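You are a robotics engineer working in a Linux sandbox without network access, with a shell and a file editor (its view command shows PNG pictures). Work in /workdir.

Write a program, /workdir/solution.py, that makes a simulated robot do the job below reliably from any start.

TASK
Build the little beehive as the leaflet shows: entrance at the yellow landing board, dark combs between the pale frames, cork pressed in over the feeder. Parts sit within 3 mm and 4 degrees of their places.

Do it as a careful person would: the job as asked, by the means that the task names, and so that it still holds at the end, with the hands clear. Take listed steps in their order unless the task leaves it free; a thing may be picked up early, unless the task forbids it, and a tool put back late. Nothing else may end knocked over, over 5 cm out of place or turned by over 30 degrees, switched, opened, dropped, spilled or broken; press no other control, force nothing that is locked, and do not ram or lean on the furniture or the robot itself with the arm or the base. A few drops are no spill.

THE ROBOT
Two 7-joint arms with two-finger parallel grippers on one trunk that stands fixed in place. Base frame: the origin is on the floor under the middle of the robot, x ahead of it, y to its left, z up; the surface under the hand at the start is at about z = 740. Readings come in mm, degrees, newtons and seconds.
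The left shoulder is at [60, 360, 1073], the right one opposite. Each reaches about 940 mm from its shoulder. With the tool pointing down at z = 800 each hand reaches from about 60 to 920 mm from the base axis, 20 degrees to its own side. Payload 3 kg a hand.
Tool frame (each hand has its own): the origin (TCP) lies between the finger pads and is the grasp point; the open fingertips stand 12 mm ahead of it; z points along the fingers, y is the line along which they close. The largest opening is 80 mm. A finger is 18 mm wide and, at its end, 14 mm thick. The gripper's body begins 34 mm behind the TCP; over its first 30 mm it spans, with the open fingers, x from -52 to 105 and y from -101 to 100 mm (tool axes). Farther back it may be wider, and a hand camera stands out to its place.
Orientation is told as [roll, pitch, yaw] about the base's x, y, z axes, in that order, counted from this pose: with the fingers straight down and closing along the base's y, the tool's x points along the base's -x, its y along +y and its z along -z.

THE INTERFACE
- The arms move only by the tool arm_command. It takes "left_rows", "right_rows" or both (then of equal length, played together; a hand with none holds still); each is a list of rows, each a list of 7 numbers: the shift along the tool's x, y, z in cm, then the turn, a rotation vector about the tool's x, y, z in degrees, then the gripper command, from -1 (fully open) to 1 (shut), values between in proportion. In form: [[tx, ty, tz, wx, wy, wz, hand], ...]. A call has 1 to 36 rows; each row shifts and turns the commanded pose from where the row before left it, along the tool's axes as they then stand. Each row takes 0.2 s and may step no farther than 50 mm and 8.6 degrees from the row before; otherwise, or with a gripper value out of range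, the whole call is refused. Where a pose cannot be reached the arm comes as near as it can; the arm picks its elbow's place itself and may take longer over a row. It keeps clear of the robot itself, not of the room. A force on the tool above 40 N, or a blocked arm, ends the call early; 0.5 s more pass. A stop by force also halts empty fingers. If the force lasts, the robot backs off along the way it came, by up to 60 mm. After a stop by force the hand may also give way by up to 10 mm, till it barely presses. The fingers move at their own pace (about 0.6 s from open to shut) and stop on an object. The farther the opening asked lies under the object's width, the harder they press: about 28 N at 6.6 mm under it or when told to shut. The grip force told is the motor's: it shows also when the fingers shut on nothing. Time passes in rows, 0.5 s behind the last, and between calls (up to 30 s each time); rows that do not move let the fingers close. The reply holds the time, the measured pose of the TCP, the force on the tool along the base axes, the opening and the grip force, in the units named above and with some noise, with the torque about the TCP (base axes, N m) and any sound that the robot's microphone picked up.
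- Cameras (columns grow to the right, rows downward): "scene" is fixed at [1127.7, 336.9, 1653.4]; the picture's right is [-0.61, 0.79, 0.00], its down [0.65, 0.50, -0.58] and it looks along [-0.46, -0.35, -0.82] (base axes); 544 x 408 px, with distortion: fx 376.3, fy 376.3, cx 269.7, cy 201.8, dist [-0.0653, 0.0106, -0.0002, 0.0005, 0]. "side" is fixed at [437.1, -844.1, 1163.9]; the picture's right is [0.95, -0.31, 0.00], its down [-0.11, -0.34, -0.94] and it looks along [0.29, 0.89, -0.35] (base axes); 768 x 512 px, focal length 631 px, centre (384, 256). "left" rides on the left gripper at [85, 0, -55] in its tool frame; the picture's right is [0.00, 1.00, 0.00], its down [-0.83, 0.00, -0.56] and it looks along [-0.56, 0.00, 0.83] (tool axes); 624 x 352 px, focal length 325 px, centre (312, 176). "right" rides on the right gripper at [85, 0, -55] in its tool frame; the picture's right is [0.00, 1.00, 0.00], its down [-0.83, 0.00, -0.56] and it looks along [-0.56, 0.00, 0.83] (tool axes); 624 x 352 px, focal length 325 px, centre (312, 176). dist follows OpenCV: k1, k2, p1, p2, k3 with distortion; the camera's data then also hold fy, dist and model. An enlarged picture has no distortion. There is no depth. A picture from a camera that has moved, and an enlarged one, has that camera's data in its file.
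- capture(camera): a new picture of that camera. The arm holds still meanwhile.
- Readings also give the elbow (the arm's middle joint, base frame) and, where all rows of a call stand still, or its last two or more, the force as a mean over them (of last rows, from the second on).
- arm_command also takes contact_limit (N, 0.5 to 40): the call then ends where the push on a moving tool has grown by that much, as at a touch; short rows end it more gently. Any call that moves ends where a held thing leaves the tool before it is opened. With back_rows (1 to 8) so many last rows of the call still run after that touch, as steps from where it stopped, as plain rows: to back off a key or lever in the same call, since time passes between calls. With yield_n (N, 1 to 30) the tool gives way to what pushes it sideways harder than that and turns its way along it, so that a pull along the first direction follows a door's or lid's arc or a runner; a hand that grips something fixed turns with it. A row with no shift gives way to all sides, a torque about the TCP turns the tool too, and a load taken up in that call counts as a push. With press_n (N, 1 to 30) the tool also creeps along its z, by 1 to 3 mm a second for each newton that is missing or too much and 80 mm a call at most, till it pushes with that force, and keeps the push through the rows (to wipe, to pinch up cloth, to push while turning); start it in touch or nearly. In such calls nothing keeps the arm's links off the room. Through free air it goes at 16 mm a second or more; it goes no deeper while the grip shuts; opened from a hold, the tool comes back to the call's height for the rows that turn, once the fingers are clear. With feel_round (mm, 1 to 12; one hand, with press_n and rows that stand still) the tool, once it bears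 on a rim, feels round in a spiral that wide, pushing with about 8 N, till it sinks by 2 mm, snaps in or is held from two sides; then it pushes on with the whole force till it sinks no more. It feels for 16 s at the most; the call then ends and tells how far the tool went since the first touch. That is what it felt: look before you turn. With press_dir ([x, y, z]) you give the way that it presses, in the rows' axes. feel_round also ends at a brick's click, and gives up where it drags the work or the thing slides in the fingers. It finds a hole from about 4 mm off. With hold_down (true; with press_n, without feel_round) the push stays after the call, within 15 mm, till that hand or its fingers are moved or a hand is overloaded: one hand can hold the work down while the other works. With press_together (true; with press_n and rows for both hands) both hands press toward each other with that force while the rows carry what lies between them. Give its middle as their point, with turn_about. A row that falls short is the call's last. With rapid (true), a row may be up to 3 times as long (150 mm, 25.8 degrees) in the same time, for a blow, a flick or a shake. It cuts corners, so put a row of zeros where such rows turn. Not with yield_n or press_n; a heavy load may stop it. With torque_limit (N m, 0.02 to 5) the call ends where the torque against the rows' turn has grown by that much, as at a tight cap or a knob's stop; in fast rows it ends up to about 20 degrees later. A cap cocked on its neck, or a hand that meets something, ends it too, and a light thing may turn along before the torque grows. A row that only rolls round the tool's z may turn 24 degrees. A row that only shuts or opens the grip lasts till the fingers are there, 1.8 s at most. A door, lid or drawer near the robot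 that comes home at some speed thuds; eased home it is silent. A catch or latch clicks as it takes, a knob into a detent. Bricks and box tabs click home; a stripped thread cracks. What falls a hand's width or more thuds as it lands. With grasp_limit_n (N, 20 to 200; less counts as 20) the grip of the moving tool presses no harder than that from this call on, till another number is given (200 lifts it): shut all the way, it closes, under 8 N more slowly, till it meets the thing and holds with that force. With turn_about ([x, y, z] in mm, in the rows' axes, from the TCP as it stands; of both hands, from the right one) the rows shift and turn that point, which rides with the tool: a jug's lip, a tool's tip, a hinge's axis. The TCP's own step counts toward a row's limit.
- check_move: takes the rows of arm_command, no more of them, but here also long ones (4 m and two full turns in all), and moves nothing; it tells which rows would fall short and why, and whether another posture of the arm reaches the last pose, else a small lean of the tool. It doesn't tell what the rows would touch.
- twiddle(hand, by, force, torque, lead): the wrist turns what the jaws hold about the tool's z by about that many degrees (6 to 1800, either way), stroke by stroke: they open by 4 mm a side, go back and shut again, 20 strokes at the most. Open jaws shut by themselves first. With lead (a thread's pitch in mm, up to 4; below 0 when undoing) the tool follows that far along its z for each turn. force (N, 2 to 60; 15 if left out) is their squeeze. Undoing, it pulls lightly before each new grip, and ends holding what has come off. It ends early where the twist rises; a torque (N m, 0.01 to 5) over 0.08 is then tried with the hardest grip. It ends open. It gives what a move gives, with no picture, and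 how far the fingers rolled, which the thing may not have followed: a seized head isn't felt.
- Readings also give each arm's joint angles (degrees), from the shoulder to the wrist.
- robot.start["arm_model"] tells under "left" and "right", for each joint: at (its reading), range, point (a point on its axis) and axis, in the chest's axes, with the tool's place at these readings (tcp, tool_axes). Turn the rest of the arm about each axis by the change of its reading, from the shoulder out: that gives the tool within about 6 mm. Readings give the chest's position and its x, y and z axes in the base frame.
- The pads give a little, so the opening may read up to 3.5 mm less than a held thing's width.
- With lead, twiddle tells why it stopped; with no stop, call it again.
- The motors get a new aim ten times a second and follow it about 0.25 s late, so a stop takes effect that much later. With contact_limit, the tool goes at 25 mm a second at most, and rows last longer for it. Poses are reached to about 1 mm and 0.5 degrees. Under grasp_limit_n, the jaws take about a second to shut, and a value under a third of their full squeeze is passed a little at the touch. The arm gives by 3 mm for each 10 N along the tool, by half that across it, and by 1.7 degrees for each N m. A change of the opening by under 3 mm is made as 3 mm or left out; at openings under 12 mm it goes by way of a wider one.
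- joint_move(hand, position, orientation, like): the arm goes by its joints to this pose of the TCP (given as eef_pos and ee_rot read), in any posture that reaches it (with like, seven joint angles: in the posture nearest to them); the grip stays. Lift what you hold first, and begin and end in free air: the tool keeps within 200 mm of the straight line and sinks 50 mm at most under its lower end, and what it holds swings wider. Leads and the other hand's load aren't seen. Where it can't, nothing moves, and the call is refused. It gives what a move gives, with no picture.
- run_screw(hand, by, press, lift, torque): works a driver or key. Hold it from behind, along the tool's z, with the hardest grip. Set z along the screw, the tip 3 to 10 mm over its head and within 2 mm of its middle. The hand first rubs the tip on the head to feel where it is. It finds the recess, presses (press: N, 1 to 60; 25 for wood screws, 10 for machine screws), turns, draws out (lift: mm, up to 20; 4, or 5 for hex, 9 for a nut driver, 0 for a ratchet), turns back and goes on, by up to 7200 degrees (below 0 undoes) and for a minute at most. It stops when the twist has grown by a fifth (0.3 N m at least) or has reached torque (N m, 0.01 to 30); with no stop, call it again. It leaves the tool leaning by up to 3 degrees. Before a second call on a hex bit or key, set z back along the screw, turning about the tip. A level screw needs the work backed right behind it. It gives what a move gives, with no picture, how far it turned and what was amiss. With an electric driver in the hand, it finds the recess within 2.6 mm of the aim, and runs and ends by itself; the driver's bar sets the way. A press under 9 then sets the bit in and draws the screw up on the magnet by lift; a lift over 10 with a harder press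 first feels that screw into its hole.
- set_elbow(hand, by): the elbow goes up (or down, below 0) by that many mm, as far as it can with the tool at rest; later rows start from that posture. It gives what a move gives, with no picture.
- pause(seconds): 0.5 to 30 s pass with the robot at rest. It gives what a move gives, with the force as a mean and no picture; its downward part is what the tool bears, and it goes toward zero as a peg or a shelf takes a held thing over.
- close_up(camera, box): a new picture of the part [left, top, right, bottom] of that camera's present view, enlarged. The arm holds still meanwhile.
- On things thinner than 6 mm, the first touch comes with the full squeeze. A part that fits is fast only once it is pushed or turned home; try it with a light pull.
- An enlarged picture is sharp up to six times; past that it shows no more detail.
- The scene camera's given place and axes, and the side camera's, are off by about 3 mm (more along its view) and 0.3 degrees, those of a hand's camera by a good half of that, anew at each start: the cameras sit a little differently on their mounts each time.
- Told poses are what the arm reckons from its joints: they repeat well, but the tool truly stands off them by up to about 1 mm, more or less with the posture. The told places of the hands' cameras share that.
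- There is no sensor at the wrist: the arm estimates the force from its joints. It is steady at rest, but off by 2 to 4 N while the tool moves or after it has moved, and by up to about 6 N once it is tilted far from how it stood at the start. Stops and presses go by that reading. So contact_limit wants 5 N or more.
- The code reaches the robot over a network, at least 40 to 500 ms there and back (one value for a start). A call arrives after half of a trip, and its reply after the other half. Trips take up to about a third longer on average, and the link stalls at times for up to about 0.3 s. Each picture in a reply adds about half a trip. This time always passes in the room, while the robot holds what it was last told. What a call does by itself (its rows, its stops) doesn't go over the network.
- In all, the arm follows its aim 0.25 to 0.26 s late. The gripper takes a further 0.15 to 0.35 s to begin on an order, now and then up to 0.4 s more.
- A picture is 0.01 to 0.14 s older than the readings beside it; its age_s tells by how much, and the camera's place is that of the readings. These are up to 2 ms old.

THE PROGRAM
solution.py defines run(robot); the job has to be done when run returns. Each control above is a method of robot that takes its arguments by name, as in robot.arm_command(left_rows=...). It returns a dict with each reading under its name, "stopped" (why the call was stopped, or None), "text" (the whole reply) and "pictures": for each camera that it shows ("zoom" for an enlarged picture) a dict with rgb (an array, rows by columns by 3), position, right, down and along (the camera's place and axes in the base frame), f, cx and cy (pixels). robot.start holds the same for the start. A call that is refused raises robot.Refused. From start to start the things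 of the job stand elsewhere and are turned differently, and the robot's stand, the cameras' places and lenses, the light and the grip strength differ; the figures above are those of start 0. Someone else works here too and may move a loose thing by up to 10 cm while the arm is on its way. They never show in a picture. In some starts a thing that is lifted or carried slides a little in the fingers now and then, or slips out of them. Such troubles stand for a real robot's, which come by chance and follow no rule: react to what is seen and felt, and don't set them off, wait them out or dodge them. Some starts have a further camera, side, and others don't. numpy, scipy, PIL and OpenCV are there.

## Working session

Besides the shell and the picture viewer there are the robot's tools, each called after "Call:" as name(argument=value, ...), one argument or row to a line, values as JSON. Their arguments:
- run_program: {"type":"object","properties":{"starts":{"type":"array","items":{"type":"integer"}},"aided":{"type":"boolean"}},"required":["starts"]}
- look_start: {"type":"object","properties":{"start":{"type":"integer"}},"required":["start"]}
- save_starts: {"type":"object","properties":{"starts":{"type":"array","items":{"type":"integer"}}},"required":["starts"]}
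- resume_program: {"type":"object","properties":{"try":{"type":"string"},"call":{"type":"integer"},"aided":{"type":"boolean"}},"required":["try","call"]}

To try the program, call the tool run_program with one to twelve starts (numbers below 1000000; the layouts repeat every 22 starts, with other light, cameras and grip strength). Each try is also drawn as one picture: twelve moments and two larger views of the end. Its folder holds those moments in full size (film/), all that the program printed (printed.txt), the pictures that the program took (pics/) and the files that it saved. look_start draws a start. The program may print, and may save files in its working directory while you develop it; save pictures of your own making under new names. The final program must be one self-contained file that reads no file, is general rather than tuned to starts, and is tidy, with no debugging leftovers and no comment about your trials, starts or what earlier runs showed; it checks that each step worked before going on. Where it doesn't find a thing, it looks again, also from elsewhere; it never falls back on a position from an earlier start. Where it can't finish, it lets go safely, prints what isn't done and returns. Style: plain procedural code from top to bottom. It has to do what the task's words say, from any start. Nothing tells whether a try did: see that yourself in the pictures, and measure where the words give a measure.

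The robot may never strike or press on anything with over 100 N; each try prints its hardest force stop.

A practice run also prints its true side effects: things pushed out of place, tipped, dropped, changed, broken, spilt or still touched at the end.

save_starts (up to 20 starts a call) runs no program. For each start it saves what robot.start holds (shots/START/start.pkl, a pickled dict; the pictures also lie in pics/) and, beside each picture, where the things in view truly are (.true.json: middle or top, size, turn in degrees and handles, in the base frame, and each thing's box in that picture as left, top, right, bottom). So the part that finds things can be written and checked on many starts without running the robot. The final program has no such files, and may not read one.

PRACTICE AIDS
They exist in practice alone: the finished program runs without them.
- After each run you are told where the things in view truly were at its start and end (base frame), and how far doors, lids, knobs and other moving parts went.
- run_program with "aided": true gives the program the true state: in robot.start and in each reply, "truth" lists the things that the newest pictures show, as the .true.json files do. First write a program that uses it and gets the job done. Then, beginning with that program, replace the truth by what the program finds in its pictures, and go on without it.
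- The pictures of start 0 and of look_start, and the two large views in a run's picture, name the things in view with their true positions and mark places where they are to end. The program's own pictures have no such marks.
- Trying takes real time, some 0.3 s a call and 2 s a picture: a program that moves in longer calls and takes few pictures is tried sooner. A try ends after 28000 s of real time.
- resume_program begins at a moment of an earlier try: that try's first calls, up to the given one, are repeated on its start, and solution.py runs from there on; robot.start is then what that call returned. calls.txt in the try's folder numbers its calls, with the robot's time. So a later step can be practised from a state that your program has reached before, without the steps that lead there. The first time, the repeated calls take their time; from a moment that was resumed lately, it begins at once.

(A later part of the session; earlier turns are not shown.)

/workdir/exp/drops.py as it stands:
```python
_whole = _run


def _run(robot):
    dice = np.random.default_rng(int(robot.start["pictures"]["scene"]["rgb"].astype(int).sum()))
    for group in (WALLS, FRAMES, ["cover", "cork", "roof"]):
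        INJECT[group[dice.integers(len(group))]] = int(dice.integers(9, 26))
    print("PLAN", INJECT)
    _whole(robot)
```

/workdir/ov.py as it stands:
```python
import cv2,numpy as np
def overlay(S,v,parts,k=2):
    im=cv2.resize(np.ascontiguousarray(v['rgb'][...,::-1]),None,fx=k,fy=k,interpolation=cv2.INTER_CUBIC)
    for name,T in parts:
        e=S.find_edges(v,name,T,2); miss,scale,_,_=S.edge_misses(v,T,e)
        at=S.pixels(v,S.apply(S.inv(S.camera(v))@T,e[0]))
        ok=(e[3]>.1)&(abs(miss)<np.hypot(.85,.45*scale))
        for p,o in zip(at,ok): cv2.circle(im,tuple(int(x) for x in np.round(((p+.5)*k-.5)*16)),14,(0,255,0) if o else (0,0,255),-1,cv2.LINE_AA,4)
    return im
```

```bash
cd /workdir && sed -n 380,396p runs/032_start71/printed.txt | cut -c1-230; echo; sed -n 326,345p runs/032_start68/printed.txt | cut -c1-230; echo; sed -n 146,157p runs/032_start68/printed.txt | cut -c1-230
```

```text
#337 STEP cork
  #338 t680.0 l n13 [634.1 196.  981.1   0.1   0.  -48. ] err [-0.8  0.2 -1.1 -0.1  0.   0. ] F [ 1.1 -0.9  0.4] w 46.0 
#339 confirm cork [ 633.4  196.   740.     0.    -0.  -168.1] 0.76 [ 633.5  196.4  740.     0.     0.  -168. ]
  #340 t683.1 l n9 [633.3 196.4 816.1   0.1   0.  -48.1] err [ 0.4  0.3 -0.1 -0.1  0.  -0. ] F [ 1.4 -1.3  0.1] w 46.0 
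#341 confirm cork [ 633.8  195.7  740.     0.     0.  -165.5] 0.88 [ 633.4  196.   740.     0.     0.  -168.1]
  #342 t686.5 l n8 [633.5 196.2 766.   -0.    0.1 -45.8] err [ 0.5  0.1  0.  -0.   0.1  0.3] F [ 1.4 -1.5  0.4] w 46.0 
  #343 t688.3 l n1 [633.5 196.1 766.2  -0.    0.1 -45.8] err [ 0.5  0.  -0.2 -0.   0.1  0.3] F [ 2.  -1.5  0.1] w 0.0 
  #344 t689.9 l n1 [633.4 196.1 766.2  -0.    0.1 -45.8] err [ 0.5 -0.  -0.2 -0.   0.1  0.3] F [ 2.  -1.4  0.1] w 45.6 
  #345 t691.6 l n5 [633.6 196.  806.3   0.    0.  -45.8] err [ 0.3  0.  -0.3  0.   0.   0.3] F [ 1.1 -2.9  0.8] w 45.6 
Setback: the fingers missed the cork
  #346 t695.5 l n16 [633.7 196.1 980.3   0.1   0.1 -45.8] err [ 0.3  0.2 -0.3 -0.1  0.1  0.3] F [ 1.1 -0.1  0.3] w 45.6 
  #347 t698.3 l n10 [633.6 195.7 979.7  -0.    0.2 -75.5] err [ 0.  -0.2  0.3  0.   0.2 -0. ] F [ 1.1 -1.5  0.5] w 45.6 
#348 confirm cork [ 630.4  199.1  740.     0.    -0.  -165.3] 0.05 [ 633.8  195.7  740.     0.     0.  -165.5]
#348 find cork [565.7 147.4 740.    0.   -0.   25.5] 0.97
  #349 t702.2 l n12 [566.4 147.9 980.9   0.1   0.1 -34.8] err [-0.3  0.8 -0.9 -0.1  0.1  0.3] F [ 0.3 -1.4  0.2] w 45.6 
#350 confirm cork [565.8 147.1 740.   -0.    0.   26.1] 0.90 [565.7 147.4 740.    0.    0.   25.5]
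  #351 t705.2 l n9 [565.7 147.1 816.2  -0.3  -0.1 -33.8] err [ 0.1 -0.  -0.2  0.3 -0.1 -0.1] F [ 1.7 -1.6 -0.3] w 45.6 

  #290 t543.2 r n17 [677.   46.7 994.8   0.2  -0.1  -9.9] err [ 0.  -0.6  1.  -0.2 -0.1 -0.1] F [0.9 0.4 0.6] w 15.2 
#292 hive left [666.1 -13.7 739.5  -0.   -0.  -99.8] 0.91
#292 measure pale frame 2 [ 0.36  0.06  0.55  0.06  0.21 -0.17] 0.86 each [0.97 0.84 0.88 0.91] [ 666.3  -16.   739.9   -0.    -0.  -100. ]
  #293 t545.3 r n2 [677.6  47.2 970.3  -0.2   0.3  -9.8] err [ 0.3  0.1 -0.   0.2  0.1 -0. ] F [ 0.3 -0.3 -0.2] w 15.2 
#295 hive left [666.  -13.6 739.5  -0.   -0.  -99.9] 0.93
#295 measure pale frame 2 [ 0.09  0.17  0.73  0.05  0.05 -0.11] 0.86 each [0.98 0.82 0.9  0.93] [ 666.5  -15.8  739.9   -0.    -0.  -100. ]
  #296 t550.8 r n18 [676.9  46.6 886.8  -0.1   0.4  -9.9] err [ 0.7 -1.   0.4  0.1  0.3  0. ] F [-1.3 -1.2 -0.1] w 15.2 
#298 hive left [666.  -13.3 739.7  -0.   -0.  -99.8] 0.93
#298 measure pale frame 2 [-0.11  0.03  0.27  0.01  0.47 -0.03] 0.91 each [0.99 0.83 0.94 0.93] [666.7 -16.1 739.9  -0.   -0.  -99.9]
  #299 t553.1 r n3 [677.9  46.2 884.6  -0.1  -2.   -9.9] err [ 0.5 -0.7 -0.4  0.1  0.  -0. ] F [ 1.1 -0.7  0.8] w 15.2 
  #300 t554.2 r n3 [678.   47.4 883.5  -0.1  -2.   -9.9] err [ 1.1 -0.2  0.4  0.1  0.  -0. ] F [-0.1 -0.4  0.9] w 15.2 
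  #301 t555.4 r n3 [679.1  46.7 884.4  -0.1  -2.   -9.9] err [ 0.4 -0.3  0.1  0.1  0.  -0. ] F [ 0.4 -0.7  0.5] w 15.2 
  #302 t560.5 r n23 [677.8  46.4 868.6  -0.2   0.4  -9.8] err [ 0.1 -0.7  0.2  0.2 -0.1 -0.1] F [ 1.  -0.2  1.3] w 15.2 
#304 hive left [666.  -13.2 739.8  -0.    0.  -99.8] 0.93
#304 measure pale frame 2 [0.6  0.19 0.69 0.   0.14 0.03] 0.70 each [0.99 0.38 0.38 0.93] [667.4 -13.3 739.9  -0.    0.  -99.8]
#304 entered [ 0.53  3.62 10.39  0.2  -0.25  0.05]
Setback: the pale frame 2 did not go between the walls
  #305 t564.4 r n11 [677.2  46.7 979.5  -0.2   0.4  -9.8] err [ 0.7 -0.5  0.5  0.2 -0.1 -0.1] F [ 1.1  1.2 -0.5] w 15.2 
  #306 t565.4 r n2 [678.5  49.4 994.6  -0.2   0.4  -9.8] err [ 0.4 -0.5  0.6  0.2  0.3 -0. ] F [ 0.8 -1.  -0.5] w 15.2 
#308 hive left [666.  -13.6 739.5  -0.   -0.  -99.9] 0.90

  #131 t296.7 l n4 [683.2  81.6 939.2   0.    0.  -10. ] err [ 0.4  0.2 -1.2  0.   0.  -0.1] F [1.2 2.7 1.9] w 9.0 
#133 hive right [ 667.5  -14.6  739.5   -0.     0.  -100. ] 0.89
#133 measure entrance wall [-1.57  0.07 -1.13 -0.03  0.22 -0.09] 0.73 each [0.69 0.71 0.39 0.88] [ 667.2  -16.3  740.    -0.    -0.  -100.1]
#133 entered [-0.2  -3.14 91.07 -0.04  0.23 -0.03]
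  #134 t302.5 l n20 [683.1  81.7 847.1  -0.1   0.  -10. ] err [ 0.6  0.3 -0.2  0.1  0.  -0.1] F [1.5 0.9 0.9] w 9.0 
#134 down [-0.11 -3.26 -1.03  0.06  0.23 -0.03]
  #135 t303.7 l n1 [683.1  81.6 847.2  -0.1   0.  -10. ] err [ 0.5  0.2 -0.3  0.1  0.  -0.1] F [1.3 0.2 1.5] w 21.0 
  #136 t304.8 l n3 [682.8  81.4 878.   -0.1   0.   -9.9] err [ 0.8 -0.  -1.1  0.1  0.  -0.2] F [ 0.3  1.6 -1.2] w 21.0 
  #137 t307.1 l n8 [ 683.2   81.7 1010.4   -0.1    0.    -9.9] err [ 0.4  0.3 -0.4  0.1  0.  -0.2] F [-0.2  0.5  0.5] w 21.0 
#139 hive right [ 667.   -15.7  739.4   -0.    -0.  -100. ] 0.90
#139 measure entrance wall [-0.1  -2.73 -1.47 -0.27 -0.01  0.19] 0.98 each [1.   0.97 0.32 0.88] [ 667.3  -15.3  740.1   -0.     0.  -100. ]
#139 seat entrance wall 3.28
```

```bash
cd /workdir && cat drops.py; cat tloose.py | head -40
```

```text
import pickle,glob,numpy as np,cv2,copy
import solution as S, views
TN={'floor':'hive floor','cover':'inner cover','roof':'hive roof','comb':'comb frame','pale frame':'foundation frame','feeder':'frame feeder'}
def cases(pattern='runs/025_*'):
    for run in sorted(glob.glob(pattern)):
        sn=pickle.load(open(run+'/snaps.pkl','rb'))
        for (tag,call),x in sn.items():
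            if tag=='drop': yield run.split('/')[1],call,x
def setup(run,call,x):
    side,name,seats,snap,t,target=x
    V=views.load(run,S); ks=[k for k in sorted(V) if k<call][-4:]
    S.places.clear(); S.places.update(snap['places']); S.built.clear(); S.built.update(snap['built']); S.waited.clear(); S.waited.update(snap['waited'])
    for s in S.hands: S.hands[s].update(copy.deepcopy(snap['hands'][s])); S.hands[s]['holds']=None
    vs=[V[k]() for k in ks]
    t=t['things'] if isinstance(t,dict) else t
    t=[q for q in t if q['name']==TN.get(S.kind(name),S.kind(name))]
    others=[S.middle(o) for o in S.places if o!=name and S.kind(o)==S.kind(name)]
    t=[q for q in t if all(np.linalg.norm(np.array(q['centre'])-m)>12 for m in others)]
    return side,name,seats,vs,t,target
if __name__=='__main__':
    ims=[]
    for k,(run,call,x) in enumerate(cases()):
        side,name,seats,vs,t,target=setup(run,call,x)
        print(k,run,call,name,target.round(),[(q['centre'],q['yaw'],q['tilt']) for q in t])
        im=cv2.resize(np.ascontiguousarray(vs[3]['rgb'][...,::-1]),None,fx=.62,fy=.62,interpolation=cv2.INTER_AREA); cv2.putText(im,f'{k} {name}',(4,14),0,.5,(0,0,255),1); ims.append(im)
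    while len(ims)%4: ims.append(ims[0]*0)
    cv2.imwrite('v/a.png',np.vstack([np.hstack(ims[k:k+4]) for k in range(0,len(ims),4)]))
import sys,time,pickle,numpy as np,cv2
import solution as S, drops
from ov import overlay
from multiprocessing import Pool
cv2.setNumThreads(1)
C=list(drops.cases())
args=[a for a in sys.argv[1:] if a.isdigit()]
NV=3 if 'v3' in sys.argv else 4
OPT=[]; TT=pickle.load(open('v/loose_truth.pkl','rb'))
S.trace=lambda tag,*a: OPT.append(a) if tag=='option' else None
def err(name,T,U):
    c=np.concatenate(S.shape_of(name)['corners']); A,B=S.apply(T,c),S.apply(U,c)
    return np.linalg.norm(A[:,None]-B,axis=2).min(1).max()
def one(k):
    run,call,x=C[k]
    side,name,seats,vs,t,target=drops.setup(run,call,x); vs=vs[:NV]
    if S.built and np.linalg.norm(target-S.places['floor'][:2,3])<200: S.see_hive(vs[1])
    guesses=[S.places[name],S.waited.get(name,S.places[name]),*(S.places['floor']@s for s in seats[:2])]
    OPT.clear(); t0=time.time(); T,m=S.search_loose(name,vs,target,guesses); t0=time.time()-t0
    c=S.apply(T,S.shape_of(name)['bounds'].mean(0)); tilt=S.angle_of(T[2,2])
    q=min(t,key=lambda q:np.linalg.norm(c-q['centre']))
    d=np.linalg.norm(c-q['centre']); ok=err(name,T,TT[k])<5
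    print(k,name,f'merit {m:.2f} d {d:.1f} tilt {tilt:.0f}/{q["tilt"]} yaw {np.degrees(np.arctan2(T[1,0],T[0,0])):.0f}/{q["yaw"]} {t0:.0f}s','' if ok else 'WRONG',flush=True)
    if 'verbose' in sys.argv or not ok:
        ev=[S.evidence_in(v,name) for v in vs]; sk=S.skin_of(S.shape_of(name),np.random.default_rng(0))
        print(k,'   truth',np.round([S.edge_share(name,TT[k],vs),*np.ravel(S.skin_match(sk,vs,ev,TT[k][None])),S.overlap(name,TT[k])],3),*[f'|e{err(name,o[0],TT[k]):.0f} '+' '.join(f'{x:.2f}' if i!=1 else f'{x:.3f}' for i,x in enumerate(o[1:5])) for o in sorted(OPT,key=lambda o:-o[-1])[:3]])
    if args: cv2.imwrite(f'v/l{k}.png',np.vstack([np.hstack([overlay(S,v,[(name,T)],1.25) for v in vs[i:i+2]]) for i in (0,NV-2)]))
    return ok,T,[(err(name,o[0],TT[k]),*o[1:]) for o in OPT]
if __name__=='__main__':
    ks=list(map(int,args)) or range(len(C))
    with Pool(2) as p: R=p.map(one,ks,1)
    print(sum(r[0] for r in R),'of',len(R))
    pickle.dump(dict(zip(ks,R)),open('v/loose_last.pkl','wb'))
```

```bash
cd /workdir && export OMP_NUM_THREADS=1 OPENBLAS_NUM_THREADS=1 && python3 drops.py | cut -c1-150
```

```text
0 025_start1001 153 entrance wall [686. 138.] [([596.0, 228.0, 798.0], 43.0, 90)]
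1 025_start1001 336 pale frame 2 [667. -31.] [([655.0, -129.0, 785.0], -5.0, 0)]
2 025_start1001 389 cork [629. 254.] [([628.0, 254.0, 752.0], -81.0, 0)]
3 025_start1001 422 roof [ 888. -290.] [([888.0, -290.0, 780.0], -89.0, 0)]
4 025_start1002 74 long wall 1 [754. 283.] [([751.0, 289.0, 802.0], 93.0, 3)]
5 025_start1002 101 comb 2 [670.  42.] [([651.0, 63.0, 768.0], 35.0, 90)]
6 025_start1002 124 roof [ 764. -169.] [([791.0, -227.0, 780.0], -86.0, 0)]
7 025_start1003 109 long wall 2 [727.  -2.] [([728.0, -2.0, 812.0], 80.0, 0)]
8 025_start1003 138 comb 1 [658. -20.] [([655.0, -69.0, 768.0], 89.0, 90)]
9 025_start1003 161 roof [681. -23.] [([709.0, -116.0, 846.0], -94.0, 32)]
10 025_start1005 129 entrance wall [684. 120.] [([683.0, 168.0, 805.0], -33.0, 15)]
11 025_start1005 184 feeder [ 646. -194.] [([709.0, -332.0, 785.0], 4.0, 63)]
12 025_start1005 230 cork [652. -53.] [([651.0, -53.0, 874.0], -93.0, 0)]
13 025_start1005 257 roof [663.  10.] [([925.0, -102.0, 780.0], -98.0, 153)]
14 025_start1006 75 long wall 2 [722. 219.] [([756.0, 211.0, 800.0], 54.0, 55)]
15 025_start1006 102 pale frame 1 [ 639. -301.] [([636.0, -336.0, 793.0], -5.0, 27)]
16 025_start1006 125 roof [713. -83.] [([771.0, -112.0, 827.0], -85.0, 40)]
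17 025_start1007 129 entrance wall [679. 148.] [([734.0, 192.0, 761.0], -64.0, 82)]
18 025_start1007 267 pale frame 1 [656. -87.] [([661.0, -154.0, 785.0], -13.0, 0)]
19 025_start1007 317 cork [652.  79.] [([649.0, 153.0, 752.0], -110.0, 0)]
20 025_start1007 342 roof [697. -83.] [([768.0, -119.0, 833.0], -118.0, 52)]
```

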